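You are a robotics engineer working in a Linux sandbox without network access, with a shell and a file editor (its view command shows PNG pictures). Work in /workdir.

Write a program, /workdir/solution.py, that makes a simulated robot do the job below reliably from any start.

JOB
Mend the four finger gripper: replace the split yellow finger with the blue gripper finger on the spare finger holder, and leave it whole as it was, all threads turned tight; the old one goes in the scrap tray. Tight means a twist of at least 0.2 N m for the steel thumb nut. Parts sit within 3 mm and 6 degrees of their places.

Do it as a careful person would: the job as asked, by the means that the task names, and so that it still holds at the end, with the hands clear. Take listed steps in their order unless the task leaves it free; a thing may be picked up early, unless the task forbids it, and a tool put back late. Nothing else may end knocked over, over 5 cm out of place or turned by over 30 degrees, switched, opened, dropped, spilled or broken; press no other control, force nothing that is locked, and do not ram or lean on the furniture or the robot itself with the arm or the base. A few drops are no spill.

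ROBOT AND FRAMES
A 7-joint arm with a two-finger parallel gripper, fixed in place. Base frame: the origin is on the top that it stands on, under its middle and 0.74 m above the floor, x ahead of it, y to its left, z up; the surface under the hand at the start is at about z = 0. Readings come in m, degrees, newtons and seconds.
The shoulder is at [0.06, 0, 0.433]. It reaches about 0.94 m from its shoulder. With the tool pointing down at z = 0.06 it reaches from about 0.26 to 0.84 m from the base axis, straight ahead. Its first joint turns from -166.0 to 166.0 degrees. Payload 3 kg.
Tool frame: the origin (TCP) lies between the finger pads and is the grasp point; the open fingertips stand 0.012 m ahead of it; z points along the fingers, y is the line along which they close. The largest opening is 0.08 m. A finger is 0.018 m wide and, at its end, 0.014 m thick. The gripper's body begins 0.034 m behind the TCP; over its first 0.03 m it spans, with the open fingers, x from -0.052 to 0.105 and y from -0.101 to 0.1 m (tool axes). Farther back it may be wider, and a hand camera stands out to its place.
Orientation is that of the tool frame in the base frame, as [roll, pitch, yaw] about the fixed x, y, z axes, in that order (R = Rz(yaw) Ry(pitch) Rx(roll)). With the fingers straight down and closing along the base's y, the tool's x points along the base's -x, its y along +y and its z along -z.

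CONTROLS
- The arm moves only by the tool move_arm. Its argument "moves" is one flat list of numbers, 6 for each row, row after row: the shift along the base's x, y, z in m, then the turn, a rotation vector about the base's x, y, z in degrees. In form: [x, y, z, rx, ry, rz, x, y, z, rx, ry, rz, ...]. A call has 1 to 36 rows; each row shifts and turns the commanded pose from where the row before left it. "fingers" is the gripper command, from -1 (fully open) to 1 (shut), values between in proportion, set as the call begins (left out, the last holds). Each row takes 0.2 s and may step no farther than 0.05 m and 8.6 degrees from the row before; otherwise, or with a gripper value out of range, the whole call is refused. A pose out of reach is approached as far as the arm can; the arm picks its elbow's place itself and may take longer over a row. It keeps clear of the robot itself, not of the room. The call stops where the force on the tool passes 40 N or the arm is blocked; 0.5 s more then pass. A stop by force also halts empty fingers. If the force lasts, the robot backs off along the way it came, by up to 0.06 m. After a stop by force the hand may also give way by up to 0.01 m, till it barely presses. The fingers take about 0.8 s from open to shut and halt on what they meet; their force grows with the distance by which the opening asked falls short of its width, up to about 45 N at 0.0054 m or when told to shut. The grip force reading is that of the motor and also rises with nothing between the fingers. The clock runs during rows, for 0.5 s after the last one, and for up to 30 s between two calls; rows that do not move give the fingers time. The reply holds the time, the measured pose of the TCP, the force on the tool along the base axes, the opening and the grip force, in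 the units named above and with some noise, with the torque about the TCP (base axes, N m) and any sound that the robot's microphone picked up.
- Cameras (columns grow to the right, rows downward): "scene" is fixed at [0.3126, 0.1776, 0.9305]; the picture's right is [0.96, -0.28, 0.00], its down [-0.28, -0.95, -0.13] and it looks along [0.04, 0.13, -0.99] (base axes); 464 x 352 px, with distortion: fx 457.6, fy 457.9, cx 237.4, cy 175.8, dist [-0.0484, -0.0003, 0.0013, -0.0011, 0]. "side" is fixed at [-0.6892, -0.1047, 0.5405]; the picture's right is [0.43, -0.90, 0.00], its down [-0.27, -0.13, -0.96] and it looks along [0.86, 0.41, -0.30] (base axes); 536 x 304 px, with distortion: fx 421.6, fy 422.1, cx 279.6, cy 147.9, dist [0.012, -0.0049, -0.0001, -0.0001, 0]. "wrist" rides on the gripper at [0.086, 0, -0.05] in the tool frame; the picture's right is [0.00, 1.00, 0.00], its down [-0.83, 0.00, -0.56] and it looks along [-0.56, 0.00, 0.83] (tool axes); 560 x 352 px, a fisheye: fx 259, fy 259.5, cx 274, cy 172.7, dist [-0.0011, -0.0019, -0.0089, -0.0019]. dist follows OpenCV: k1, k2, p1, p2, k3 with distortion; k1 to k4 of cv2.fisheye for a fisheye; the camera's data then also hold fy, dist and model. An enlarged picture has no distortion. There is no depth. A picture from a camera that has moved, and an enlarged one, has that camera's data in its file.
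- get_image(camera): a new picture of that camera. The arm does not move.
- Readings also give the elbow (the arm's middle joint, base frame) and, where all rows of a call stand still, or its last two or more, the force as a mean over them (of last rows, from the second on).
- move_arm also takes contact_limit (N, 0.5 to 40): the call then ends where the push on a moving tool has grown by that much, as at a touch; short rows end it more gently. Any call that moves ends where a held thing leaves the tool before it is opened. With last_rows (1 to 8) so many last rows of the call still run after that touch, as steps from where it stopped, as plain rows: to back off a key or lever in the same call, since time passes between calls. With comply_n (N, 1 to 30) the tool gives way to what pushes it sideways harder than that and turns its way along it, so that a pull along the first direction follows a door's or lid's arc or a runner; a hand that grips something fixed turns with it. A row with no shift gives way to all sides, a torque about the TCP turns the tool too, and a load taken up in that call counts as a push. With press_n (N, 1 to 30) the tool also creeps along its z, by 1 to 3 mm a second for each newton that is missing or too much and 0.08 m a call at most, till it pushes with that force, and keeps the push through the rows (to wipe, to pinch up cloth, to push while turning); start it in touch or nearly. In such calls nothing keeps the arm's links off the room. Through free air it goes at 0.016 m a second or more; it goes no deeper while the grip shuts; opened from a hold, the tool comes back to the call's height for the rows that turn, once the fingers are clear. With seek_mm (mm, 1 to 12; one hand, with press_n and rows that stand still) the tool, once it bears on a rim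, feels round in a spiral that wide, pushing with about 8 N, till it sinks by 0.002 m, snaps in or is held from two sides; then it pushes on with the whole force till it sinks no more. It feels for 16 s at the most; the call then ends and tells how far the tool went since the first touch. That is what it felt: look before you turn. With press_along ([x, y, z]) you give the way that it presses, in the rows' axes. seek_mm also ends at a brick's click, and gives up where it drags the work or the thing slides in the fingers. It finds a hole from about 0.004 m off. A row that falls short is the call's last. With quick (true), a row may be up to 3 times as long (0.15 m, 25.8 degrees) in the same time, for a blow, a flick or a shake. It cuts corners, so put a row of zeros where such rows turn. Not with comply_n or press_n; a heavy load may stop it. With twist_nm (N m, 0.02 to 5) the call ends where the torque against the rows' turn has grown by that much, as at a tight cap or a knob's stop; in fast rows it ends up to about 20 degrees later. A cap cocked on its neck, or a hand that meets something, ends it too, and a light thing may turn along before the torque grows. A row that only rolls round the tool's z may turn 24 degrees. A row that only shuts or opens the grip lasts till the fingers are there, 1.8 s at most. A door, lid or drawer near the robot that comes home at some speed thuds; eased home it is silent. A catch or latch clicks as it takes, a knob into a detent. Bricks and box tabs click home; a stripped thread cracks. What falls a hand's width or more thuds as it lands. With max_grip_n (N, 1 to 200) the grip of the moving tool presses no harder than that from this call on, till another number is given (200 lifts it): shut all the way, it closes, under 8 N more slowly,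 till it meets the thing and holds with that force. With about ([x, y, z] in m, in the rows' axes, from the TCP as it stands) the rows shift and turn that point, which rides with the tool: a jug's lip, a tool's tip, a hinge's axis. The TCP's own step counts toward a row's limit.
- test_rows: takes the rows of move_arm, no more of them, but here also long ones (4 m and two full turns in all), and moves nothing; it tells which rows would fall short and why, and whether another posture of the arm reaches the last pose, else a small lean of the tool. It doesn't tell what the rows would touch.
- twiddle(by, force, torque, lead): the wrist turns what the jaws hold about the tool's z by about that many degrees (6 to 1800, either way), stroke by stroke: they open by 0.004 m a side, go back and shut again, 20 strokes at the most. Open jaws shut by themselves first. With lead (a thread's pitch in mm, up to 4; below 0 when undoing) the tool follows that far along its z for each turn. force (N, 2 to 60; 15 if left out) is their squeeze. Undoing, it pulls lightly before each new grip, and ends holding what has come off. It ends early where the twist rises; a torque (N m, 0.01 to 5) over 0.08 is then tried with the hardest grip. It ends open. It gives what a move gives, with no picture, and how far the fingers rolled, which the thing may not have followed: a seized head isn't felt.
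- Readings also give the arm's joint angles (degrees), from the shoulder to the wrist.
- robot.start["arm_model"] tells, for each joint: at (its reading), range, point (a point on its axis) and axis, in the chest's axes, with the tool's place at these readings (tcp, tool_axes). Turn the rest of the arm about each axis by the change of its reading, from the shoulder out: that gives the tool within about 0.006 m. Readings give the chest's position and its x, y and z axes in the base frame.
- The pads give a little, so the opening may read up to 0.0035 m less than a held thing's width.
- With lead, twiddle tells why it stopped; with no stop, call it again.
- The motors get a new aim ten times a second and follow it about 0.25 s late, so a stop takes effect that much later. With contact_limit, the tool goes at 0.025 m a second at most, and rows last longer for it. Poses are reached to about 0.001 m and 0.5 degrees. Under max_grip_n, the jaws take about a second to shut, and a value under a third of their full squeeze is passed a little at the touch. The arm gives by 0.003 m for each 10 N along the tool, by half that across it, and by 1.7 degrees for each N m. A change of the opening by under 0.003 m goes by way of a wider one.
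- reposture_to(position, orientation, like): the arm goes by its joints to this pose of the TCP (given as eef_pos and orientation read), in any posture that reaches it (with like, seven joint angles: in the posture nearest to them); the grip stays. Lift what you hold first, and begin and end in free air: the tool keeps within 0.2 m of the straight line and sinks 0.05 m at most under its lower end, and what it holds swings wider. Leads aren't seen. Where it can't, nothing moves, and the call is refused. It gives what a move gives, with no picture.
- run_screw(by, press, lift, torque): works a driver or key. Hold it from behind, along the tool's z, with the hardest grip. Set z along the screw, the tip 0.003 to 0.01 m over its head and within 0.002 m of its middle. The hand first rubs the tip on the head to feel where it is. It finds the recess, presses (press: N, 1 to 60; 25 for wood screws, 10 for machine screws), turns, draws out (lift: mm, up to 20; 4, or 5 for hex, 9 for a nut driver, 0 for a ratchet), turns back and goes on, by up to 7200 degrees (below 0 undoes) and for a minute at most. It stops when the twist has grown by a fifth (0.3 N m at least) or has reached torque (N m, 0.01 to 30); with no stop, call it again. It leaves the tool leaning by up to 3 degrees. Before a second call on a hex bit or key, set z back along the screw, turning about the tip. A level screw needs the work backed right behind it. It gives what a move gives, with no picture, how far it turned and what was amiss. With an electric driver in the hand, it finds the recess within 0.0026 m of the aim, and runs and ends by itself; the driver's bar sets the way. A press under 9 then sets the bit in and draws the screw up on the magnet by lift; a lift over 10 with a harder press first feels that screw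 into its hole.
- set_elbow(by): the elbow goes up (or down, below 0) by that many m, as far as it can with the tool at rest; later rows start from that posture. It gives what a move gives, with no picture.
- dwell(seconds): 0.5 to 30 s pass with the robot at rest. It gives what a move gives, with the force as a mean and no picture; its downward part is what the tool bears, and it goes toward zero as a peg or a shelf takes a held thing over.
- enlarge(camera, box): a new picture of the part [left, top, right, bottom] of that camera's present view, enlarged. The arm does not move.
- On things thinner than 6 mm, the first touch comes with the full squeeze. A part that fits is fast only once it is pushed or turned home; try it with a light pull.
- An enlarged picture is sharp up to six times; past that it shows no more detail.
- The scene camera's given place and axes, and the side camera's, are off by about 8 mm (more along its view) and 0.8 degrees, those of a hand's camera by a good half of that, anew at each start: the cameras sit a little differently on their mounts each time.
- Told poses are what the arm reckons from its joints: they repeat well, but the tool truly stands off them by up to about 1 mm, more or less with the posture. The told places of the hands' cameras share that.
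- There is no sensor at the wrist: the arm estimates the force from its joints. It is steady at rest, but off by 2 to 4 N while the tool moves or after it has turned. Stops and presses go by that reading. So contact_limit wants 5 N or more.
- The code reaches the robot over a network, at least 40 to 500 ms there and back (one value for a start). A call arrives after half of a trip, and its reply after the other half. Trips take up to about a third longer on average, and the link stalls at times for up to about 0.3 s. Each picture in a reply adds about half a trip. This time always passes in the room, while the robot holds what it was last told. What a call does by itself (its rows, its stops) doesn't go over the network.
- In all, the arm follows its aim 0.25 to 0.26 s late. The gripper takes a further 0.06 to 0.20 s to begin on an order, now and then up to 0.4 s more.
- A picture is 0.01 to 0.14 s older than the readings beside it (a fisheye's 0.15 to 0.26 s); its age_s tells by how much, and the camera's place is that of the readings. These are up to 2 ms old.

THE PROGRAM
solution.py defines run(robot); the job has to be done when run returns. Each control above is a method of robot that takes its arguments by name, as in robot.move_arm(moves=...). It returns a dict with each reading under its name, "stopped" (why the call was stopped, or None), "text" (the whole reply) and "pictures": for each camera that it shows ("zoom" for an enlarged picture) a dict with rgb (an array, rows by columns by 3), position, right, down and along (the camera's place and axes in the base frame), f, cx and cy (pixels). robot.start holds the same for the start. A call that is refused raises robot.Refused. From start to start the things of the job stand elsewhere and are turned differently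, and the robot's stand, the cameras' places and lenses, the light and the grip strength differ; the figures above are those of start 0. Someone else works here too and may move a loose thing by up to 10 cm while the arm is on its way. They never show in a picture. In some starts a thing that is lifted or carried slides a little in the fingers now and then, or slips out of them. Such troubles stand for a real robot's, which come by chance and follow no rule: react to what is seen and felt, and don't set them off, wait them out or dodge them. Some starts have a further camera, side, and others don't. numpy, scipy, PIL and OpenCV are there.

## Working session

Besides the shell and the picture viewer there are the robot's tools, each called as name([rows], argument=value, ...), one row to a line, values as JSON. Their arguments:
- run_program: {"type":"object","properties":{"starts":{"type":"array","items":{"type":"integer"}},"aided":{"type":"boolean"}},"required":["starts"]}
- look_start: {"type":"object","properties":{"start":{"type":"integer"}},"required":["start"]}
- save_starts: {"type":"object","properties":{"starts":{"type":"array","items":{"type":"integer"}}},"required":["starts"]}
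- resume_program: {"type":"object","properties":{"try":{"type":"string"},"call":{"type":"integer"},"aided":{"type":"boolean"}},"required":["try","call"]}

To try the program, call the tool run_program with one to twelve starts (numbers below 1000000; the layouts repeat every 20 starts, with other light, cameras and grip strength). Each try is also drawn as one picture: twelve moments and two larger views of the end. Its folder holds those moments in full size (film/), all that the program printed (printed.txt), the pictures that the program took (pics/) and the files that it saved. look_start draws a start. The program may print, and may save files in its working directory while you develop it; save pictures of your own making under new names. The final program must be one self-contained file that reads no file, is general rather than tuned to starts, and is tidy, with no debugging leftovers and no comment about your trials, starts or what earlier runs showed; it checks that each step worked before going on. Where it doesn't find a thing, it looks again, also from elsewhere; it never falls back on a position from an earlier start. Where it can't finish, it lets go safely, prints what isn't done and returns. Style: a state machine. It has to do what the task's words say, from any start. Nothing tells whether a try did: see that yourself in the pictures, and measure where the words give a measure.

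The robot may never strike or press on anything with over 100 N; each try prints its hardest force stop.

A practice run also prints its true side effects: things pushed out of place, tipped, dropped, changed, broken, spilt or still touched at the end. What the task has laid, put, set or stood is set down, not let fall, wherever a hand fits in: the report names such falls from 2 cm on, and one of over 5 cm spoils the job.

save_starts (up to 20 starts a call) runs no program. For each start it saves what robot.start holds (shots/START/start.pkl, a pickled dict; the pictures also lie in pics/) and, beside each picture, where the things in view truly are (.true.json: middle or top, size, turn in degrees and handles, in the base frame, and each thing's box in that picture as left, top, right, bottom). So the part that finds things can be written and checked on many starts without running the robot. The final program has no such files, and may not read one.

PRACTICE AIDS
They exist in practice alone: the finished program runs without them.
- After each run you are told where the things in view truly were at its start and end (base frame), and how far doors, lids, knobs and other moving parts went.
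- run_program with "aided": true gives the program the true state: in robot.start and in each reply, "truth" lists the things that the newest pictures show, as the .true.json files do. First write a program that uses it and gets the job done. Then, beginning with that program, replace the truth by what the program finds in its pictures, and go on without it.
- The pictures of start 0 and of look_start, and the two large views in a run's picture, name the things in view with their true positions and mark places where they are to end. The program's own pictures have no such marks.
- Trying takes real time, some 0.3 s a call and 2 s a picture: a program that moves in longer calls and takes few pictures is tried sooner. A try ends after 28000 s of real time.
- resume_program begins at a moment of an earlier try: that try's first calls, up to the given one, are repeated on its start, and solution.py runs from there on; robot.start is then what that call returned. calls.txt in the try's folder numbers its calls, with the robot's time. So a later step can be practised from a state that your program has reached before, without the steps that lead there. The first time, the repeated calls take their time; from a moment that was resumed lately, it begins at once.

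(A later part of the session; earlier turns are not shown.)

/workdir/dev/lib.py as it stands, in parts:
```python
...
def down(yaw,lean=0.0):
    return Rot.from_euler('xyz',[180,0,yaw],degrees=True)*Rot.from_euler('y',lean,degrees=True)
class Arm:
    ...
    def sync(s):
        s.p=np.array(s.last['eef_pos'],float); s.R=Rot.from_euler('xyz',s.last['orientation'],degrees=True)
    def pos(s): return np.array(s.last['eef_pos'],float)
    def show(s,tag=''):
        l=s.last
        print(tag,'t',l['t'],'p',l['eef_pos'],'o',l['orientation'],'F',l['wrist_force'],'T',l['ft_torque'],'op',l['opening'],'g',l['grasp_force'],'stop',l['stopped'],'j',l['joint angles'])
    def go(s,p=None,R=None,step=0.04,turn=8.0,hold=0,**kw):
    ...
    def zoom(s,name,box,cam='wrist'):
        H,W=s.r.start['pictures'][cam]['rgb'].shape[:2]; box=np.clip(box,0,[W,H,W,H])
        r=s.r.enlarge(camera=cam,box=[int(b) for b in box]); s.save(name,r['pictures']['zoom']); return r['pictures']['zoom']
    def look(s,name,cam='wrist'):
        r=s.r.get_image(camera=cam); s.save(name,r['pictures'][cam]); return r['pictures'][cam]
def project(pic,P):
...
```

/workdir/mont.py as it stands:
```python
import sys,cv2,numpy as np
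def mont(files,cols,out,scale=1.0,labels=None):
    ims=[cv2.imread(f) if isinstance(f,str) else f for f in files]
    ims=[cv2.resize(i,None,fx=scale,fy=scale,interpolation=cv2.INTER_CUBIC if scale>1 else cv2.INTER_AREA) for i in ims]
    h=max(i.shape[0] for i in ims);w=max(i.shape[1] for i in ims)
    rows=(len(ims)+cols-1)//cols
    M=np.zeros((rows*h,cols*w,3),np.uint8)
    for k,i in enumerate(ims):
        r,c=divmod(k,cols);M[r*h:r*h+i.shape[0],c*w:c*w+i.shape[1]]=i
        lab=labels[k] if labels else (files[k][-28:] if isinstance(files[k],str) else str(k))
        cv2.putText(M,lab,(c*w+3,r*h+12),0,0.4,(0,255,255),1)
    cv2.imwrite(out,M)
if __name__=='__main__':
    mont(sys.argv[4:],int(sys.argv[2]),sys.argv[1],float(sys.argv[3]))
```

run_program(starts=[18])

```text
start 18: the program ran to its end; ended at 23 s after 18 calls; force stops 0; side effects: none; picture: runs/004_start18/film.png
truly, at the start (base frame, m): blue gripper finger middle [0.332, 0.318, 0.115], turned 135.0 degrees; blue gripper finger middle [0.296, 0.415, 0.049], turned 74.0 degrees; blue gripper finger middle [0.368, 0.283, 0.115], turned -45.0 degrees; blue gripper finger middle [0.339, 0.255, 0.115], turned -45.0 degrees; retainer plate middle [0.336, 0.286, 0.076], turned -135.0 degrees; red spacer middle [0.384, 0.334, 0.085], turned -135.0 degrees; red spacer middle [0.288, 0.238, 0.085], turned -135.0 degrees; steel thumb nut middle [0.384, 0.334, 0.097], turned -135.0 degrees; steel thumb nut middle [0.288, 0.238, 0.097], turned -135.0 degrees; split yellow finger middle [0.304, 0.29, 0.115], turned 135.0 degrees; mend scrap top [0.555, 0.477, 0.004], turned -135.0 degrees; spare finger holder middle [0.095, 0.187, 0.007], turned -135.0 degrees
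truly, at the end (base frame, m): blue gripper finger middle [0.332, 0.318, 0.115], turned 135.0 degrees; blue gripper finger middle [0.296, 0.415, 0.049], turned 74.0 degrees; blue gripper finger middle [0.368, 0.283, 0.115], turned -45.0 degrees; blue gripper finger middle [0.339, 0.255, 0.115], turned -45.0 degrees; retainer plate middle [0.336, 0.286, 0.076], turned -135.0 degrees; red spacer middle [0.384, 0.334, 0.085], turned -135.0 degrees; red spacer middle [0.288, 0.238, 0.085], turned -135.0 degrees; steel thumb nut middle [0.384, 0.334, 0.097], turned -135.0 degrees; steel thumb nut middle [0.288, 0.238, 0.097], turned -135.0 degrees; split yellow finger middle [0.304, 0.29, 0.115], turned 135.0 degrees; mend scrap top [0.555, 0.477, 0.004], turned -135.0 degrees; spare finger holder middle [0.095, 0.187, 0.007], turned -135.0 degrees
scene [0.1685 0.6093 0.9517] [ 0.2416 -0.243  -0.9394]
wrist [0.0426 0.4846 0.3723] [ 5.626e-01  8.000e-04 -8.268e-01]
side [-0.4058  0.4552  0.409 ] [ 0.9666 -0.0796 -0.2437]
1.5822358524770712
 t 0.8 p [0.13, 0.4697, 0.3002] o [179.9, 0.0, -178.6] F [-0.9, -0.7, 0.7] T [-0.09, -0.08, 0.06] op 0.08 g 0.1 stop None j [79.4, -0.8, 2.1, 141.2, 0.1, 39.5, 80.1]
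 t 4.6 p [0.13, 0.4699, 0.3001] o [180.0, 0.2, -88.4] F [-2.1, 1.8, 1.2] T [-0.15, -0.1, 0.31] op 0.08 g 0.0 stop None j [77.4, -0.8, 4.1, 141.2, 0.2, 39.4, -10.2]
 t 8.4 p [0.1296, 0.47, 0.2998] o [-179.8, -0.2, 1.7] F [-5.0, 0.8, 0.3] T [-0.08, -0.29, 0.4] op 0.08 g 0.0 stop None j [75.6, -0.8, 6.0, 141.2, -0.1, 39.3, -100.0]
 t 22.3 p [0.1305, 0.4702, 0.2998] o [180.0, -0.1, -178.5] F [-0.4, -0.4, -0.5] T [-0.08, -0.1, -0.06] op 0.026 g 0.1 stop None j [69.8, -0.7, 11.7, 141.0, 0.3, 39.6, 79.8]
```

```bash
cd /workdir/runs/004_start18; python3 - <<'E'
import sys,pickle,cv2,numpy as np
sys.path.insert(0,'/workdir/dev'); sys.path.insert(0,'/workdir')
from lib import *; from mont import mont
ims=[]
for n in '0123':
    p=pickle.load(open(f'zside{n}.pkl','rb')); pos,o=pickle.load(open(f'pose{n}.pkl','rb')); R=Rot.from_euler('xyz',o,degrees=True).as_matrix()
    im=np.ascontiguousarray(p['rgb'][...,::-1])
    ax=0 if n=='1' else 1
    for i in range(-10,11):
        for k in range(-12,3):
            q=np.zeros(3); q[ax]=i*.01; q[2]=k*.01
            u,v=project(p,np.array(pos)+R@q)[0]; cv2.circle(im,(int(u),int(v)),2 if i==0 or k==0 else 1,(0,0,255),-1)
    ims.append(im)
mont(ims+['zshut.png','zhalf.png'],3,'/workdir/v/a.png',1.15)
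E
```

```text
(no output)
```

View /workdir/v/a.png

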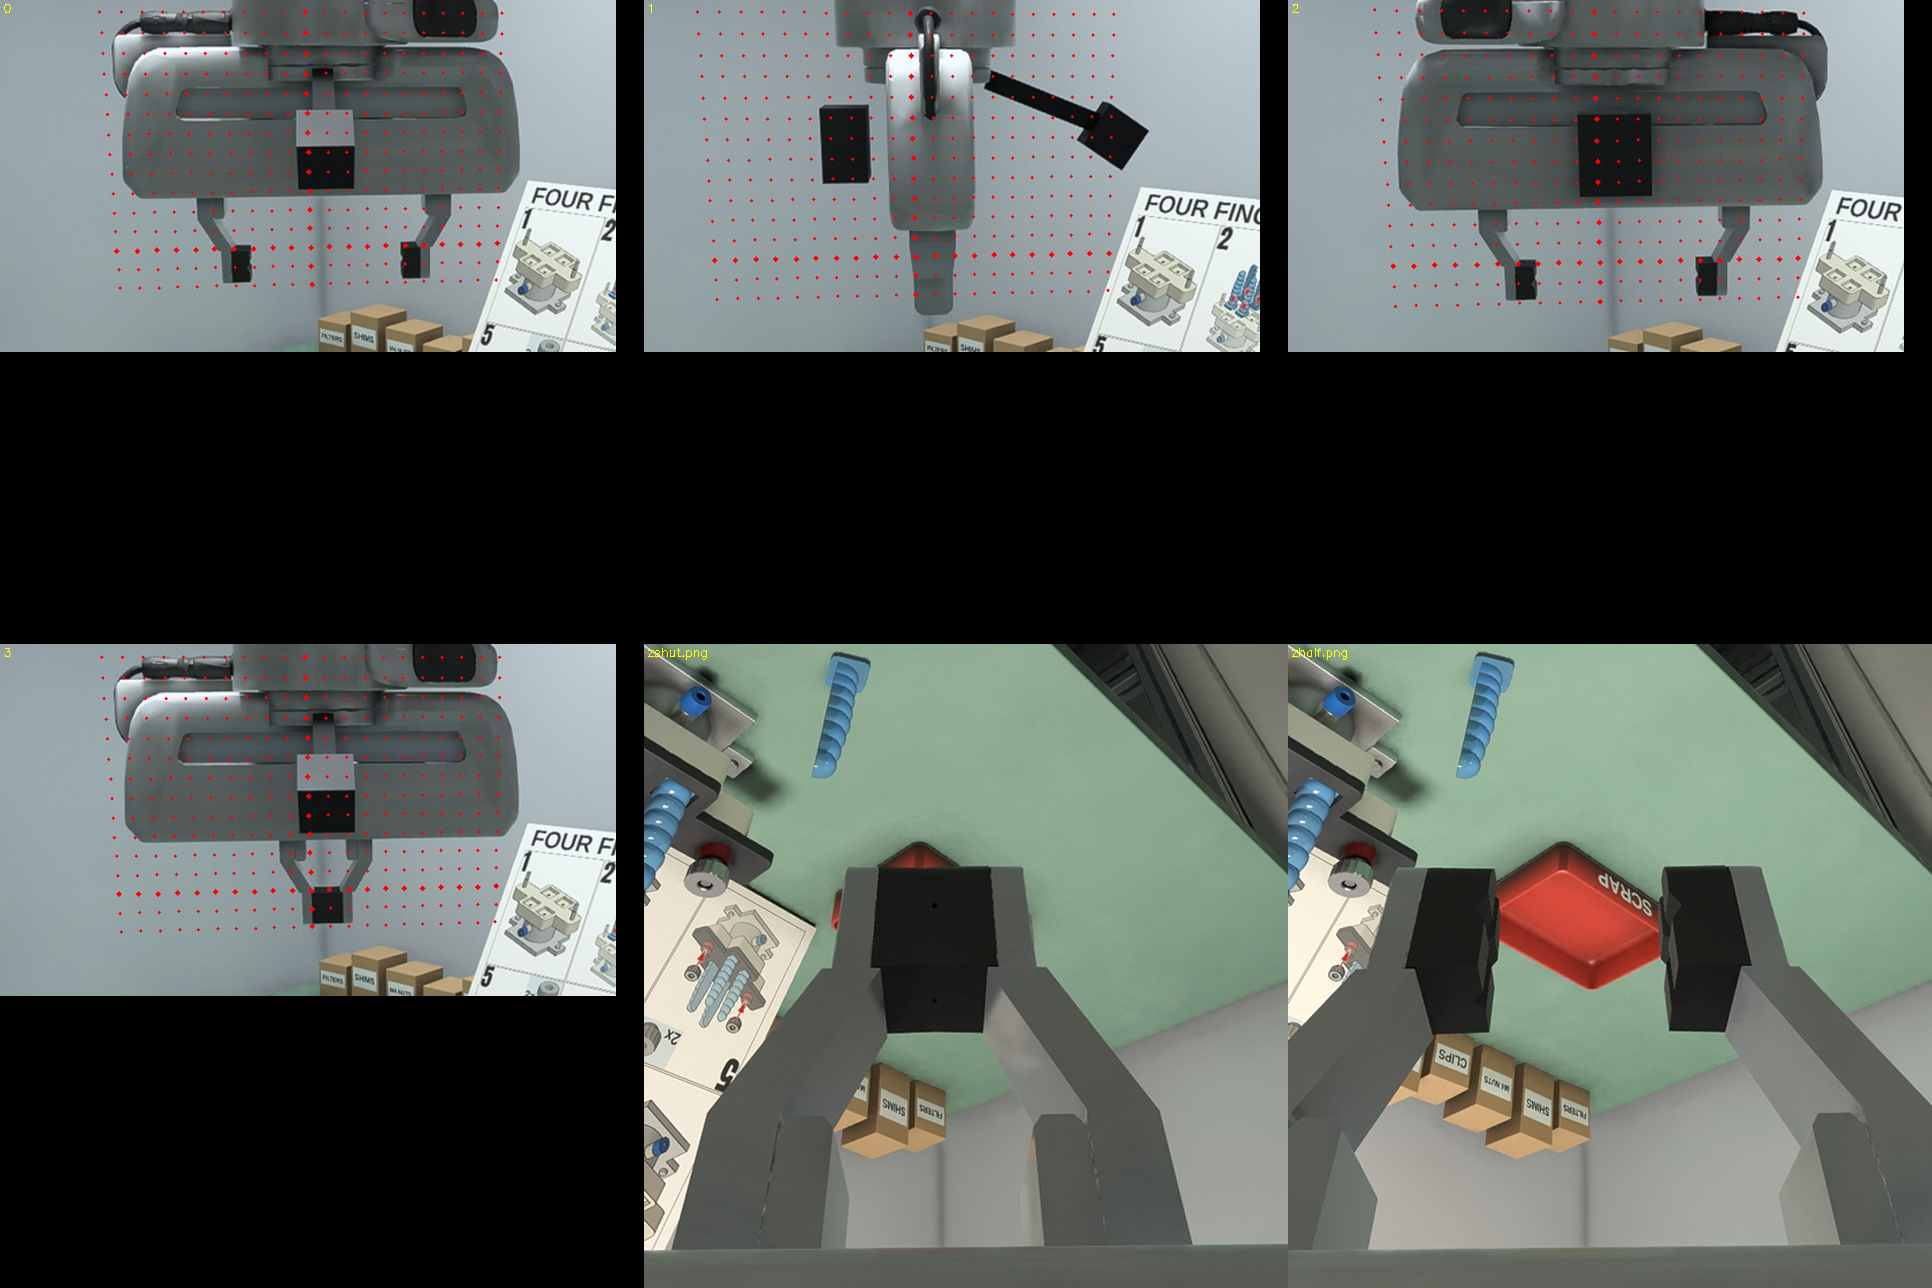

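```bash
cd /workdir; cat > dev/e3.py <<'E'
def run(robot):
    a=Arm(robot)
    C=np.array([0.3359,0.2864,0]); U=np.array([1,1,0])/2**.5; V=np.array([-1,1,0])/2**.5; Z=np.array([0,0,1.])
    def side(n,P,h=0.09):
        s=robot.start['pictures']['side']; u,v=project(s,P)[0]; h=h*s['f']/np.linalg.norm(P-s['position']); a.zoom(n,[u-h,v-h,u+h,v+h],'side')
    print([t for t in robot.start['truth'] if 'nut' in t['name']])
    N=C-0.068*U
    a.go(N+0.25*Z,down(225),fingers=0)
    for k,(P,y) in enumerate([(N,225),(N,245),(C+0.068*U,225),(C+0.068*U,240)]):
        a.go(P+0.15*Z,down(y)); a.go(P+0.105*Z,contact_limit=6); a.show(f'down{k}'); side(f's{k}',P+0.13*Z)
        a.go(P+0.15*Z)
    a.go(N+0.15*Z,down(225)); 
    a.go(N+0.25*Z,down(225)); 
    # heights by touch with shut fingers
    a.go(fingers=1,hold=5)
    for name,P,z in [('nut',N+0.008*V,0.11),('finger',C-0.02*U+0.025*V,0.165),('table',C+0.14*V-0.08*U,0.0)]:
        a.go(P+0.25*Z); a.go(P+(z+0.025)*Z); a.go(P+(z-0.01)*Z,contact_limit=6); a.show(name); print(a.last['text'] if name=='nut' else ''); a.go(P+0.25*Z)
E
cat dev/lib.py dev/e3.py > solution.py
```

```text
(no output)
```

run_program(starts=[18], aided=true)

```text
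start 18: the program ran to its end; ended at 43 s after 32 calls; force stops 4, the hardest at 50 N; side effects: none; picture: runs/005_start18/film.png
truly, at the start (base frame, m): blue gripper finger middle [0.332, 0.318, 0.115], turned 135.0 degrees; blue gripper finger middle [0.296, 0.415, 0.049], turned 74.0 degrees; blue gripper finger middle [0.368, 0.283, 0.115], turned -45.0 degrees; blue gripper finger middle [0.339, 0.255, 0.115], turned -45.0 degrees; retainer plate middle [0.336, 0.286, 0.076], turned -135.0 degrees; red spacer middle [0.384, 0.334, 0.085], turned -135.0 degrees; red spacer middle [0.288, 0.238, 0.085], turned -135.0 degrees; steel thumb nut middle [0.384, 0.334, 0.097], turned -135.0 degrees; steel thumb nut middle [0.288, 0.238, 0.097], turned -135.0 degrees; split yellow finger middle [0.304, 0.29, 0.115], turned 135.0 degrees; mend scrap top [0.555, 0.477, 0.004], turned -135.0 degrees; spare finger holder middle [0.095, 0.187, 0.007], turned -135.0 degrees
truly, at the end (base frame, m): blue gripper finger middle [0.332, 0.318, 0.115], turned 135.0 degrees; blue gripper finger middle [0.296, 0.415, 0.049], turned 74.0 degrees; blue gripper finger middle [0.368, 0.283, 0.115], turned -45.0 degrees; blue gripper finger middle [0.34, 0.255, 0.115], turned -45.0 degrees; retainer plate middle [0.336, 0.286, 0.076], turned -135.0 degrees; red spacer middle [0.384, 0.335, 0.085], turned -135.0 degrees; red spacer middle [0.288, 0.238, 0.085], turned -135.0 degrees; steel thumb nut middle [0.384, 0.334, 0.097], turned -135.0 degrees; steel thumb nut middle [0.288, 0.238, 0.097], turned -135.0 degrees; split yellow finger middle [0.304, 0.29, 0.115], turned 135.0 degrees; mend scrap top [0.555, 0.477, 0.004], turned -135.0 degrees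; spare finger holder middle [0.095, 0.187, 0.007], turned -135.0 degrees; gripper leaflet middle [0.498, 0.156, 0.133], turned -137.0 degrees
82, 0.119] o [-179.8, 0.1, -115.1] F [0.2, -0.4, 2.8] T [0.08, 0.06, -0.05] op 0.04 g 0.0 stop stopped in row 2: the force on the tool changed by as much as was asked; the commanded pose now lies on the row's line, as far along as the tool got j [51.5, 17.1, 1.1, 163.9, 24.5, -1.2, -36.8]
down2 t 15.0 p [0.3055, 0.2562, 0.1499] o [-179.8, -0.6, -119.9] F [-3.2, -2.5, 2.0] T [-0.19, -0.1, -0.1] op 0.0393 g 0.0 stop stopped in row 1: the force on the tool changed by as much as was asked; the commanded pose now lies on the row's line, as far along as the tool got j [65.6, 11.2, -14.6, 161.8, 17.5, 8.3, -26.2]
down3 t 18.4 p [0.3071, 0.2565, 0.1499] o [-179.8, -2.8, -121.3] F [-1.5, -2.2, 3.1] T [-0.2, -0.12, -0.06] op 0.0374 g 0.2 stop stopped in row 1: the force on the tool changed by as much as was asked; the commanded pose now lies on the row's line, as far along as the tool got j [67.8, 11.4, -17.6, 160.5, 14.1, 11.6, -22.1]
nut t 29.4 p [0.2827, 0.2444, 0.1188] o [179.7, 0.3, -134.5] F [2.9, -1.3, 0.4] T [0.1, 0.16, -0.11] op 0.0 g 31.1 stop stopped in row 1: the force on the tool changed by as much as was asked; the commanded pose now lies on the row's line, as far along as the tool got j [55.6, 17.6, 1.5, 162.4, 38.8, -0.4, -27.4]
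t: 29.4
eef_pos: [0.2827, 0.2444, 0.1188]
orientation: [179.7, 0.3, -134.5]
wrist_force: [2.9, -1.3, 0.4]
ft_torque: [0.1, 0.16, -0.11]
opening: 0.0
grasp_force: 31.1
joint angles: [55.6, 17.6, 1.5, 162.4, 38.8, -0.4, -27.4]
elbow: [0.157, 0.1451, 0.7092]
joints allow a turn about the tool's z of: [170.0, -260.0]
chest position: [-0.0, 0.0, 0.433]
chest axes: [[1.0, 0.0, 0.0], [0.0, 1.0, 0.0], [0.0, 0.0, 1.0]]
stops so far: 4, the hardest at 50 N
stopped in row 1: the force on the tool changed by as much as was asked; the commanded pose now lies on the row's line, as far along as the tool got
finger t 34.9 p [0.3041, 0.2901, 0.1766] o [179.8, 0.1, -134.5] F [-1.1, -0.2, 1.3] T [-0.04, -0.14, -0.06] op 0.0 g 31.3 stop stopped in row 1: the force on the tool changed by as much as was asked; the commanded pose now lies on the row's line, as far along as the tool got j [82.0, 8.1, -28.3, 159.0, 16.4, 14.3, -7.5]

table t 41.0 p [0.1804, 0.3282, 0.0124] o [179.8, 0.1, -134.5] F [-0.3, 1.1, 0.4] T [-0.02, -0.14, -0.02] op 0.0 g 31.0 stop stopped in row 1: the force on the tool changed by as much as was asked; the commanded pose now lies on the row's line, as far along as the tool got j [64.0, 43.1, 11.4, 149.8, 31.9, -14.6, -4.1]
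```

```bash
cd /workdir/runs/005_start18; head -5 printed.txt; cat calls.txt | cut -c1-200 | head -12; python3 ../../mont.py ../../v/a.png 2 1.3 s0.png s1.png
```

```text
[{'name': 'steel thumb nut', 'centre': [0.384, 0.334, 0.097], 'size': [0.026, 0.026, 0.015], 'yaw': -135.0, 'tilt': 0, 'foot_top_z': [0.09, 0.105]}, {'name': 'steel thumb nut', 'centre': [0.288, 0.238, 0.097], 'size': [0.026, 0.026, 0.015], 'yaw': -135.0, 'tilt': 0, 'foot_top_z': [0.09, 0.105]}]
down0 t 6.3 p [0.2886, 0.2386, 0.1061] o [-179.9, 0.1, -135.1] F [-0.4, 2.7, -0.1] T [-0.28, 0.03, -0.12] op 0.04 g 0.1 stop None j [49.3, 20.5, 4.3, 162.4, 29.3, -3.4, -20.9]
down1 t 11.4 p [0.2887, 0.2382, 0.119] o [-179.8, 0.1, -115.1] F [0.2, -0.4, 2.8] T [0.08, 0.06, -0.05] op 0.04 g 0.0 stop stopped in row 2: the force on the tool changed by as much as was asked; the commanded pose now lies on the row's line, as far along as the tool got j [51.5, 17.1, 1.1, 163.9, 24.5, -1.2, -36.8]
down2 t 15.0 p [0.3055, 0.2562, 0.1499] o [-179.8, -0.6, -119.9] F [-3.2, -2.5, 2.0] T [-0.19, -0.1, -0.1] op 0.0393 g 0.0 stop stopped in row 1: the force on the tool changed by as much as was asked; the commanded pose now lies on the row's line, as far along as the tool got j [65.6, 11.2, -14.6, 161.8, 17.5, 8.3, -26.2]
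down3 t 18.4 p [0.3071, 0.2565, 0.1499] o [-179.8, -2.8, -121.3] F [-1.5, -2.2, 3.1] T [-0.2, -0.12, -0.06] op 0.0374 g 0.2 stop stopped in row 1: the force on the tool changed by as much as was asked; the commanded pose now lies on the row's line, as far along as the tool got j [67.8, 11.4, -17.6, 160.5, 14.1, 11.6, -22.1]
1 2.4 s move_arm
2 3.8 s move_arm
3 6.3 s move_arm
4 6.5 s enlarge
5 7.8 s move_arm
6 9.1 s move_arm
7 11.4 s move_arm
8 11.6 s enlarge
9 12.7 s move_arm
10 13.9 s move_arm
11 15.0 s move_arm
12 15.2 s enlarge
```

View /workdir/v/a.png

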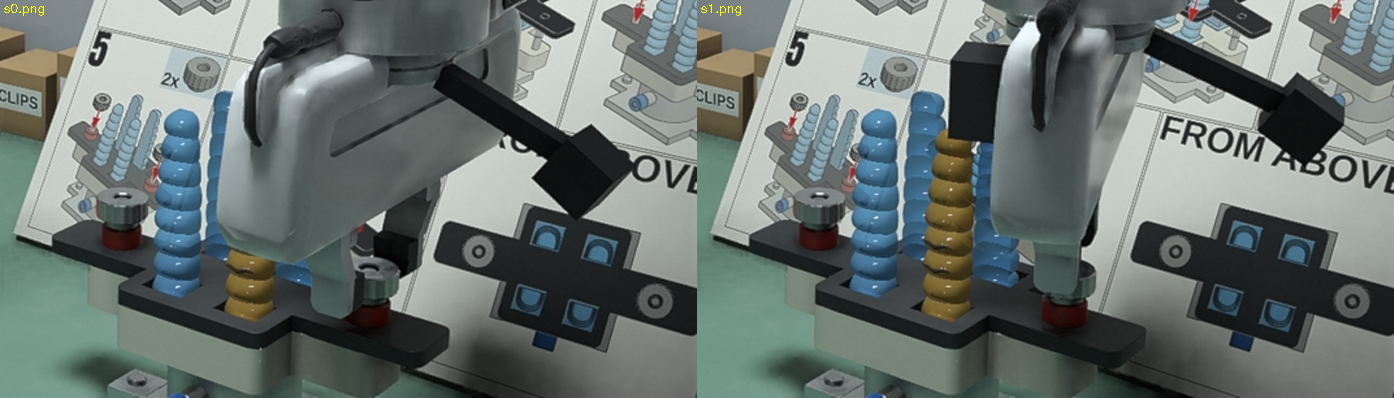

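```bash
cd /workdir; cat >> dev/lib.py <<'E'
U=np.array([1,1,0])/2**.5; V=np.array([-1,1,0])/2**.5; Z=np.array([0,0,1.])
def tru(a,name,near=None):
    T=[t for t in a.last.get('truth',[]) if name in t['name'] and 'centre' in t]
    if not T: return None
    if near is not None: T.sort(key=lambda t:np.linalg.norm(np.array(t['centre'])-near))
    t=T[0]; return (t['centre'],t['yaw'],t['tilt'])
def outer(a,n,P,h=0.06,cam='side'):
    s=a.r.start['pictures'][cam]; u,v=project(s,P)[0]; h=h*s['f']/np.linalg.norm(P-s['position']); return a.zoom(n,[u-h,v-h,u+h,v+h],cam)
def fing(w): return float(np.clip(1-w/0.04,-1,1))
def rows(a,R,**kw):
    a.last=a.r.move_arm(moves=[float(x) for r in R for x in r],**kw)
    if a.last['stopped']: a.sync()
    else:
        for r in R: a.p=a.p+np.array(r[:3]); a.R=Rot.from_rotvec(r[3:],degrees=True)*a.R
    return a.last
def brief(a,tag):
    l=a.last; e=(a.pos()-a.p)*1000
    print(tag,'t',l['t'],'z',l['eef_pos'][2],'e',e.round(1),'o',l['orientation'],'F',l['wrist_force'],'T',l['ft_torque'],'op',l['opening'],'g',l['grasp_force'],(l['stopped'] or '')[:70],l.get('sound',''))
E
cat > dev/e4.py <<'E'
def run(robot):
    a=Arm(robot)
    C=np.array([0.3359,0.2864,0])
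    N=C+0.068*U
    print(down(225,20).as_matrix()[:,2])
    a.go(N+0.25*Z,down(225,20),fingers=fing(0.036)); a.go(N+0.15*Z,down(225-35,20))
    a.look('w0'); a.zoom('z0',[215,120,335,300])
    a.go(N+0.103*Z,contact_limit=8); brief(a,'down'); a.show(); outer(a,'s0',N+0.12*Z,0.09)
    a.zoom('z1',[215,190,335,310])
    for k in range(12):
        rows(a,[[0]*6]*2,fingers=1,max_grip_n=30); brief(a,'grip')
        rows(a,[[0,0,0.00002,0,0,7]]*10); brief(a,f'turn{k}'); 
        if k<2: print(a.last['text'])
        a.zoom(f'zz{k}',[215,190,335,310]); print(tru(a,'nut',N)); 
        if a.last['stopped']: break
        rows(a,[[0]*6]+[[0,0,0,0,0,-7]]*10,fingers=fing(0.034)); brief(a,'back')
        if a.last['stopped']: break
E
cat dev/lib.py dev/e4.py > solution.py; python3 -c "
import sys; sys.path.insert(0,'dev')
from lib import *
print(down(225,20).as_matrix())"
```

```text
[[-6.64463024e-01 -7.07106781e-01 -2.41844763e-01]
 [-6.64463024e-01  7.07106781e-01 -2.41844763e-01]
 [ 3.42020143e-01  1.24900090e-16 -9.39692621e-01]]
```

run_program(starts=[18], aided=true)

```text
start 18: the program ran to its end; ended at 112 s after 55 calls; force stops 0; side effects: none; picture: runs/006_start18/film.png
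truly, at the start (base frame, m): blue gripper finger middle [0.332, 0.318, 0.115], turned 135.0 degrees; blue gripper finger middle [0.296, 0.415, 0.049], turned 74.0 degrees; blue gripper finger middle [0.368, 0.283, 0.115], turned -45.0 degrees; blue gripper finger middle [0.339, 0.255, 0.115], turned -45.0 degrees; retainer plate middle [0.336, 0.286, 0.076], turned -135.0 degrees; red spacer middle [0.384, 0.334, 0.085], turned -135.0 degrees; red spacer middle [0.288, 0.238, 0.085], turned -135.0 degrees; steel thumb nut middle [0.384, 0.334, 0.097], turned -135.0 degrees; steel thumb nut middle [0.288, 0.238, 0.097], turned -135.0 degrees; split yellow finger middle [0.304, 0.29, 0.115], turned 135.0 degrees; mend scrap top [0.555, 0.477, 0.004], turned -135.0 degrees; spare finger holder middle [0.095, 0.187, 0.007], turned -135.0 degrees
truly, at the end (base frame, m): blue gripper finger middle [0.332, 0.318, 0.115], turned 135.0 degrees; blue gripper finger middle [0.296, 0.415, 0.049], turned 74.0 degrees; blue gripper finger middle [0.368, 0.283, 0.115], turned -45.0 degrees; blue gripper finger middle [0.339, 0.255, 0.115], turned -45.0 degrees; retainer plate middle [0.336, 0.286, 0.076], turned -135.0 degrees; red spacer middle [0.384, 0.335, 0.085], turned -134.0 degrees; red spacer middle [0.288, 0.238, 0.085], turned -135.0 degrees; steel thumb nut middle [0.384, 0.334, 0.1], turned -14.0 degrees; steel thumb nut middle [0.288, 0.238, 0.097], turned -135.0 degrees; split yellow finger middle [0.304, 0.29, 0.115], turned 135.0 degrees; mend scrap top [0.555, 0.477, 0.004], turned -135.0 degrees; gripper leaflet middle [0.498, 0.156, 0.133], turned -137.0 degrees; scrap tray middle [0.555, 0.477, 0.015], turned -135.0 degrees; spare finger holder middle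 [0.095, 0.187, 0.007], turned -135.0 degrees; stock carton middle [0.76, 0.286, 0.035], turned -138.0 degrees; stock carton middle [0.804, 0.33, 0.025], turned -133.0 degrees
9, -0.07] op 0.0343 g 0.1  
grip t 61.9 z 0.1039 e [ 0.2 -0.2 -0.3] o [-179.9, -19.9, -170.1] F [-0.9, 0.0, 0.0] T [0.02, -0.15, -0.13] op 0.0252 g 25.1  
turn6 t 64.6 z 0.1041 e [ 0.1 -0.2 -0.3] o [-179.9, -19.9, -99.7] F [-6.0, 4.2, 2.2] T [-0.04, -0.31, 0.45] op 0.0252 g 25.1  
([0.384, 0.334, 0.099], -4.0, 0)
back t 68.1 z 0.1034 e [ 0.7 -0.6 -1. ] o [-179.8, -19.9, -170.1] F [-1.7, 1.3, 0.6] T [-0.04, -0.26, 0.1] op 0.0342 g 0.1  
grip t 70.2 z 0.1034 e [ 0.6 -0.2 -1. ] o [-179.8, -19.9, -169.9] F [-1.7, 0.5, 1.1] T [0.05, -0.22, 0.05] op 0.0248 g 24.5  
turn7 t 72.9 z 0.1037 e [ 0.2  0.1 -0.9] o [-179.9, -19.9, -99.9] F [-6.1, 4.8, 0.3] T [0.02, -0.11, 0.35] op 0.0248 g 24.7  
([0.384, 0.334, 0.099], 66.0, 0)
back t 77.1 z 0.1034 e [ 0.7 -0.5 -1.2] o [179.8, -20.1, -169.8] F [-2.5, -0.2, -0.4] T [-0.09, -0.25, 0.0] op 0.0338 g 0.0  
grip t 79.2 z 0.1033 e [ 0.6 -0.3 -1.3] o [179.9, -20.1, -169.7] F [-1.5, 1.5, -0.7] T [-0.22, -0.13, 0.07] op 0.0254 g 25.3  
turn8 t 81.9 z 0.1036 e [ 0.2  0.3 -1.2] o [179.9, -20.1, -99.7] F [-5.9, 3.5, 1.5] T [-0.08, -0.14, 0.32] op 0.0254 g 25.1  
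([0.384, 0.334, 0.099], 136.0, 0)
back t 86.0 z 0.1036 e [ 0.3 -0.1 -1.2] o [-179.8, -20.0, -170.3] F [-0.1, 0.3, -1.4] T [-0.09, -0.11, 0.04] op 0.0343 g 0.1  
grip t 88.2 z 0.1034 e [ 0.2 -0.1 -1.4] o [-179.8, -20.0, -170.1] F [-0.9, -0.9, -0.2] T [0.04, -0.2, 0.0] op 0.0251 g 24.3  
turn9 t 91.0 z 0.1037 e [ 0.1  0.  -1.3] o [-179.8, -20.0, -100.1] F [-6.4, 5.1, -0.7] T [-0.27, -0.33, 0.42] op 0.0251 g 25.3  
([0.384, 0.334, 0.1], -154.0, 0)
back t 94.6 z 0.1042 e [ 0.5 -0.8 -0.8] o [180.0, -20.0, -170.3] F [-0.6, -0.2, 0.7] T [-0.13, 0.01, 0.07] op 0.0341 g 0.2  
grip t 96.7 z 0.104 e [ 0.3 -0.3 -1. ] o [180.0, -20.0, -170.1] F [-2.6, 0.6, -0.1] T [-0.19, -0.15, 0.08] op 0.0248 g 25.0  
turn10 t 99.5 z 0.1043 e [ 0.2 -0.2 -0.9] o [180.0, -20.0, -99.8] F [-7.3, 4.7, 0.2] T [-0.14, -0.2, 0.35] op 0.0248 g 25.5  
([0.384, 0.334, 0.1], -85.0, 0)
back t 103.0 z 0.104 e [ 0.4 -0.3 -1.2] o [179.9, -20.0, -170.2] F [-1.1, 0.0, -0.4] T [-0.02, -0.14, 0.1] op 0.0338 g 0.0  
grip t 105.3 z 0.104 e [ 0.4 -0.3 -1.2] o [179.9, -20.0, -170.1] F [-2.1, 0.4, -0.8] T [-0.06, -0.2, 0.1] op 0.0252 g 25.4  
turn11 t 108.0 z 0.1043 e [ 0.2 -0.1 -1.1] o [179.7, -20.0, -99.8] F [-5.3, 3.6, -0.1] T [-0.26, -0.15, 0.39] op 0.0252 g 24.5  
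([0.384, 0.334, 0.1], -15.0, 0)
back t 112.2 z 0.1039 e [ 0.2 -0.4 -1.5] o [-179.9, -20.0, -170.1] F [-2.0, 1.3, -1.0] T [-0.17, -0.1, 0.05] op 0.0342 g 0.0
```

```bash
cd /workdir/runs/006_start18; head -70 printed.txt | cut -c1-190; python3 ../../mont.py ../../v/a.png 3 1 s0.png z0.png z1.png zz0.png zz5.png zz11.png
```

```text
[-0.24184476 -0.24184476 -0.93969262]
down t 8.0 z 0.1035 e [0.1 0.4 0.5] o [179.9, -20.3, -169.7] F [-1.5, 0.1, 1.6] T [-0.02, -0.24, 0.01] op 0.0357 g 0.1  
 t 8.0 p [0.3841, 0.3349, 0.1035] o [179.9, -20.3, -169.7] F [-1.5, 0.1, 1.6] T [-0.02, -0.24, 0.01] op 0.0357 g 0.1 stop None j [54.7, 32.2, -10.2, 127.8, 26.6, 40.6, 11.6]
grip t 10.5 z 0.1036 e [ 0.2 -0.1  0.6] o [179.9, -20.2, -169.9] F [0.4, -3.0, 2.2] T [0.08, -0.23, -0.07] op 0.0252 g 27.7  
turn0 t 13.2 z 0.1038 e [ 0.2 -0.2  0.6] o [-180.0, -20.0, -100.2] F [-0.2, -0.6, 0.8] T [-0.19, -0.22, 0.28] op 0.0252 g 28.2  
t: 13.2
eef_pos: [0.3842, 0.3343, 0.1038]
orientation: [-180.0, -20.0, -100.2]
wrist_force: [-0.2, -0.6, 0.8]
ft_torque: [-0.19, -0.22, 0.28]
opening: 0.0252
grasp_force: 28.2
joint angles: [60.3, 32.0, -11.1, 128.8, -6.6, 37.3, -24.0]
elbow: [0.1909, 0.1968, 0.658]
joints allow a turn about the tool's z of: [190.0, -220.0]
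chest position: [-0.0, 0.0, 0.433]
chest axes: [[1.0, 0.0, 0.0], [0.0, 1.0, 0.0], [0.0, 0.0, 1.0]]
([0.384, 0.334, 0.097], -65.0, 0)
back t 16.6 z 0.1038 e [-0.1  0.2  0.6] o [179.9, -19.9, -170.0] F [-1.5, 0.5, -0.9] T [-0.13, -0.02, -0.06] op 0.0342 g 0.1  
grip t 18.7 z 0.1038 e [-0.2 -0.2  0.6] o [-180.0, -19.9, -170.0] F [0.0, -2.2, 2.0] T [-0.12, -0.15, -0.04] op 0.0248 g 25.2  
turn1 t 21.4 z 0.1041 e [ 0.1 -0.5  0.7] o [180.0, -19.9, -100.0] F [1.6, -1.7, 0.8] T [0.03, -0.04, 0.28] op 0.0248 g 25.0  
t: 21.4
eef_pos: [0.3841, 0.334, 0.1041]
orientation: [180.0, -19.9, -100.0]
wrist_force: [1.6, -1.7, 0.8]
ft_torque: [0.03, -0.04, 0.28]
opening: 0.0248
grasp_force: 25.0
joint angles: [60.2, 31.9, -11.1, 129.0, -6.6, 37.2, -24.2]
elbow: [0.191, 0.197, 0.658]
joints allow a turn about the tool's z of: [190.0, -220.0]
chest position: [-0.0, 0.0, 0.433]
chest axes: [[1.0, 0.0, 0.0], [0.0, 1.0, 0.0], [0.0, 0.0, 1.0]]
([0.384, 0.334, 0.098], 5.0, 0)
back t 25.8 z 0.1036 e [0.1 0.3 0.2] o [179.8, -19.9, -170.1] F [-1.2, 1.8, -0.2] T [-0.17, -0.13, 0.14] op 0.0338 g 0.1  
grip t 27.8 z 0.1035 e [ 0.1 -0.1  0.1] o [179.9, -19.9, -170.1] F [-0.1, -2.4, -0.3] T [-0.01, -0.15, 0.12] op 0.0254 g 25.5  
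turn2 t 30.6 z 0.1037 e [ 0.2 -0.2  0.1] o [-180.0, -20.0, -100.0] F [-0.8, 0.0, -0.4] T [-0.19, -0.16, 0.49] op 0.0254 g 25.1  
([0.384, 0.334, 0.098], 75.0, 0)
back t 35.0 z 0.1038 e [ 0.8 -0.7  0.2] o [179.9, -20.0, -170.0] F [-0.2, 0.8, 1.4] T [-0.1, -0.09, -0.01] op 0.0343 g 0.1  
grip t 37.2 z 0.1037 e [ 0.8 -0.4  0.1] o [179.8, -20.0, -169.9] F [-0.1, 1.0, -0.8] T [-0.09, 0.01, -0.01] op 0.0254 g 24.8  
turn3 t 39.9 z 0.1038 e [ 0.2  0.4 -0. ] o [179.9, -20.0, -99.9] F [-6.6, 2.0, 0.5] T [0.11, -0.27, 0.41] op 0.0254 g 25.1  
([0.384, 0.334, 0.098], 145.0, 0)
back t 43.5 z 0.1036 e [ 0.9 -0.5 -0.2] o [180.0, -19.9, -170.0] F [0.4, 0.3, -1.2] T [0.0, 0.05, -0.02] op 0.0343 g 0.1  
grip t 45.5 z 0.1036 e [ 0.8  0.  -0.2] o [-180.0, -19.9, -169.8] F [-1.0, 0.8, -0.1] T [-0.02, -0.09, 0.01] op 0.0248 g 25.3  
turn4 t 48.3 z 0.1041 e [0.3 0.3 0.1] o [-180.0, -19.9, -99.7] F [-4.4, 3.6, -0.5] T [-0.02, -0.17, 0.26] op 0.0248 g 24.9  
([0.384, 0.334, 0.098], -144.0, 0)
back t 51.7 z 0.1041 e [ 0.6 -0.7  0.1] o [179.9, -19.9, -170.2] F [-1.7, -0.6, -0.7] T [0.0, -0.04, 0.02] op 0.0338 g 0.0  
grip t 53.7 z 0.1041 e [ 0.5 -0.3  0.1] o [179.9, -19.9, -169.9] F [-0.1, -0.5, 0.3] T [-0.01, 0.11, 0.05] op 0.0254 g 25.0  
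turn5 t 56.5 z 0.104 e [ 0.2  0.1 -0.2] o [179.9, -20.0, -100.0] F [-5.2, 4.4, 1.9] T [-0.12, -0.24, 0.41] op 0.0254 g 25.0  
([0.384, 0.334, 0.099], -74.0, 0)
back t 59.9 z 0.1039 e [ 0.1 -0.3 -0.3] o [-179.9, -19.9, -170.0] F [-1.3, 0.8, 0.9] T [-0.09, -0.19, -0.07] op 0.0343 g 0.1  
grip t 61.9 z 0.1039 e [ 0.2 -0.2 -0.3] o [-179.9, -19.9, -170.1] F [-0.9, 0.0, 0.0] T [0.02, -0.15, -0.13] op 0.0252 g 25.1  
turn6 t 64.6 z 0.1041 e [ 0.1 -0.2 -0.3] o [-179.9, -19.9, -99.7] F [-6.0, 4.2, 2.2] T [-0.04, -0.31, 0.45] op 0.0252 g 25.1  
([0.384, 0.334, 0.099], -4.0, 0)
back t 68.1 z 0.1034 e [ 0.7 -0.6 -1. ] o [-179.8, -19.9, -170.1] F [-1.7, 1.3, 0.6] T [-0.04, -0.26, 0.1] op 0.0342 g 0.1  
grip t 70.2 z 0.1034 e [ 0.6 -0.2 -1. ] o [-179.8, -19.9, -169.9] F [-1.7, 0.5, 1.1] T [0.05, -0.22, 0.05] op 0.0248 g 24.5  
turn7 t 72.9 z 0.1037 e [ 0.2  0.1 -0.9] o [-179.9, -19.9, -99.9] F [-6.1, 4.8, 0.3] T [0.02, -0.11, 0.35] op 0.0248 g 24.7  
([0.384, 0.334, 0.099], 66.0, 0)
back t 77.1 z 0.1034 e [ 0.7 -0.5 -1.2] o [179.8, -20.1, -169.8] F [-2.5, -0.2, -0.4] T [-0.09, -0.25, 0.0] op 0.0338 g 0.0  
grip t 79.2 z 0.1033 e [ 0.6 -0.3 -1.3] o [179.9, -20.1, -169.7] F [-1.5, 1.5, -0.7] T [-0.22, -0.13, 0.07] op 0.0254 g 25.3  
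turn8 t 81.9 z 0.1036 e [ 0.2  0.3 -1.2] o [179.9, -20.1, -99.7] F [-5.9, 3.5, 1.5] T [-0.08, -0.14, 0.32] op 0.0254 g 25.1  
([0.384, 0.334, 0.099], 136.0, 0)
back t 86.0 z 0.1036 e [ 0.3 -0.1 -1.2] o [-179.8, -20.0, -170.3] F [-0.1, 0.3, -1.4] T [-0.09, -0.11, 0.04] op 0.0343 g 0.1  
grip t 88.2 z 0.1034 e [ 0.2 -0.1 -1.4] o [-179.8, -20.0, -170.1] F [-0.9, -0.9, -0.2] T [0.04, -0.2, 0.0] op 0.0251 g 24.3  
turn9 t 91.0 z 0.1037 e [ 0.1  0.  -1.3] o [-179.8, -20.0, -100.1] F [-6.4, 5.1, -0.7] T [-0.27, -0.33, 0.42] op 0.0251 g 25.3  
([0.384, 0.334, 0.1], -154.0, 0)
back t 94.6 z 0.1042 e [ 0.5 -0.8 -0.8] o [180.0, -20.0, -170.3] F [-0.6, -0.2, 0.7] T [-0.13, 0.01, 0.07] op 0.0341 g 0.2  
grip t 96.7 z 0.104 e [ 0.3 -0.3 -1. ] o [180.0, -20.0, -170.1] F [-2.6, 0.6, -0.1] T [-0.19, -0.15, 0.08] op 0.0248 g 25.0  
turn10 t 99.5 z 0.1043 e [ 0.2 -0.2 -0.9] o [180.0, -20.0, -99.8] F [-7.3, 4.7, 0.2] T [-0.14, -0.2, 0.35] op 0.0248 g 25.5  
([0.384, 0.334, 0.1], -85.0, 0)
```

View /workdir/v/a.png

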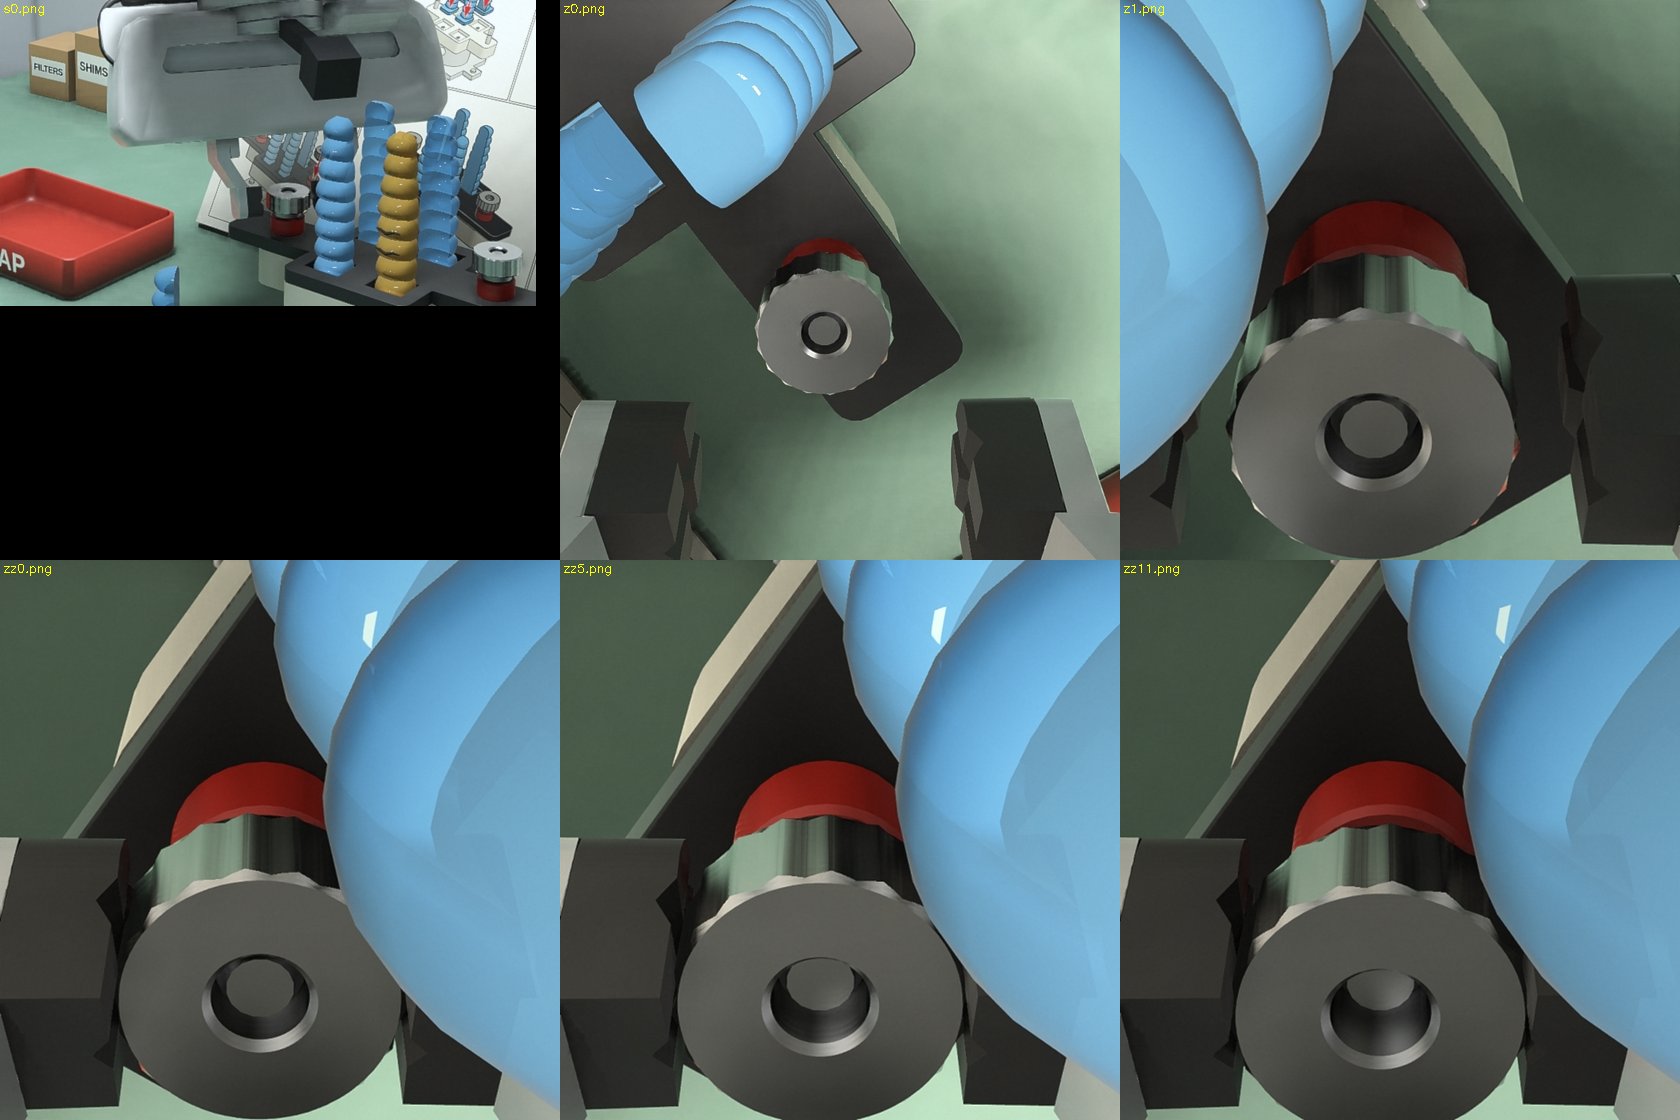

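```bash
cd /workdir; cat > dev/e5.py <<'E'
def run(robot):
    a=Arm(robot)
    C=np.array([0.3359,0.2864,0])
    N=C+0.068*U
    a.go(N+0.106*Z,down(225-35,20)); brief(a,'set')
    for k in range(50):
        rows(a,[[0]*6]*1,fingers=1,max_grip_n=30)
        rows(a,[[0,0,0.0,0,0,7]]*10); brief(a,f'turn{k}'); z0=a.pos()[2]
        rows(a,[[0,0,0.002,0,0,0]]+[[0]*6]*2); brief(a,'   pull'); dz=a.pos()[2]-z0; f=a.last['wrist_force'][2]
        a.zoom(f'zz{k}',[215,190,335,310]); print('   ',round(dz*1000,1),tru(a,'nut',N)); 
        if a.last['stopped'] or (dz>0.0015 and f>-2 and k>3): break
        rows(a,[[0,0,-0.002,0,0,0]])
        rows(a,[[0]*6]+[[0,0,0.000024,0,0,-7]]*10,fingers=fing(0.034))
        if a.last['stopped']: break
    rows(a,[[0,0,0.003,0,0,0]]*5,contact_limit=8);brief(a,'lift'); a.zoom(f'zup',[215,190,335,310]); print(tru(a,'nut',N))
E
cat dev/lib.py dev/e5.py | sed "s/s.r.start\['pictures'\]\[cam\]\['rgb'\].shape\[:2\]/{'wrist':(352,560),'side':(304,536),'scene':(352,464)}[cam]/" > solution.py
sed -i "s/s.r.start\['pictures'\]\[cam\]\['rgb'\].shape\[:2\]/{'wrist':(352,560),'side':(304,536),'scene':(352,464)}[cam]/" dev/lib.py
```

```text
(no output)
```

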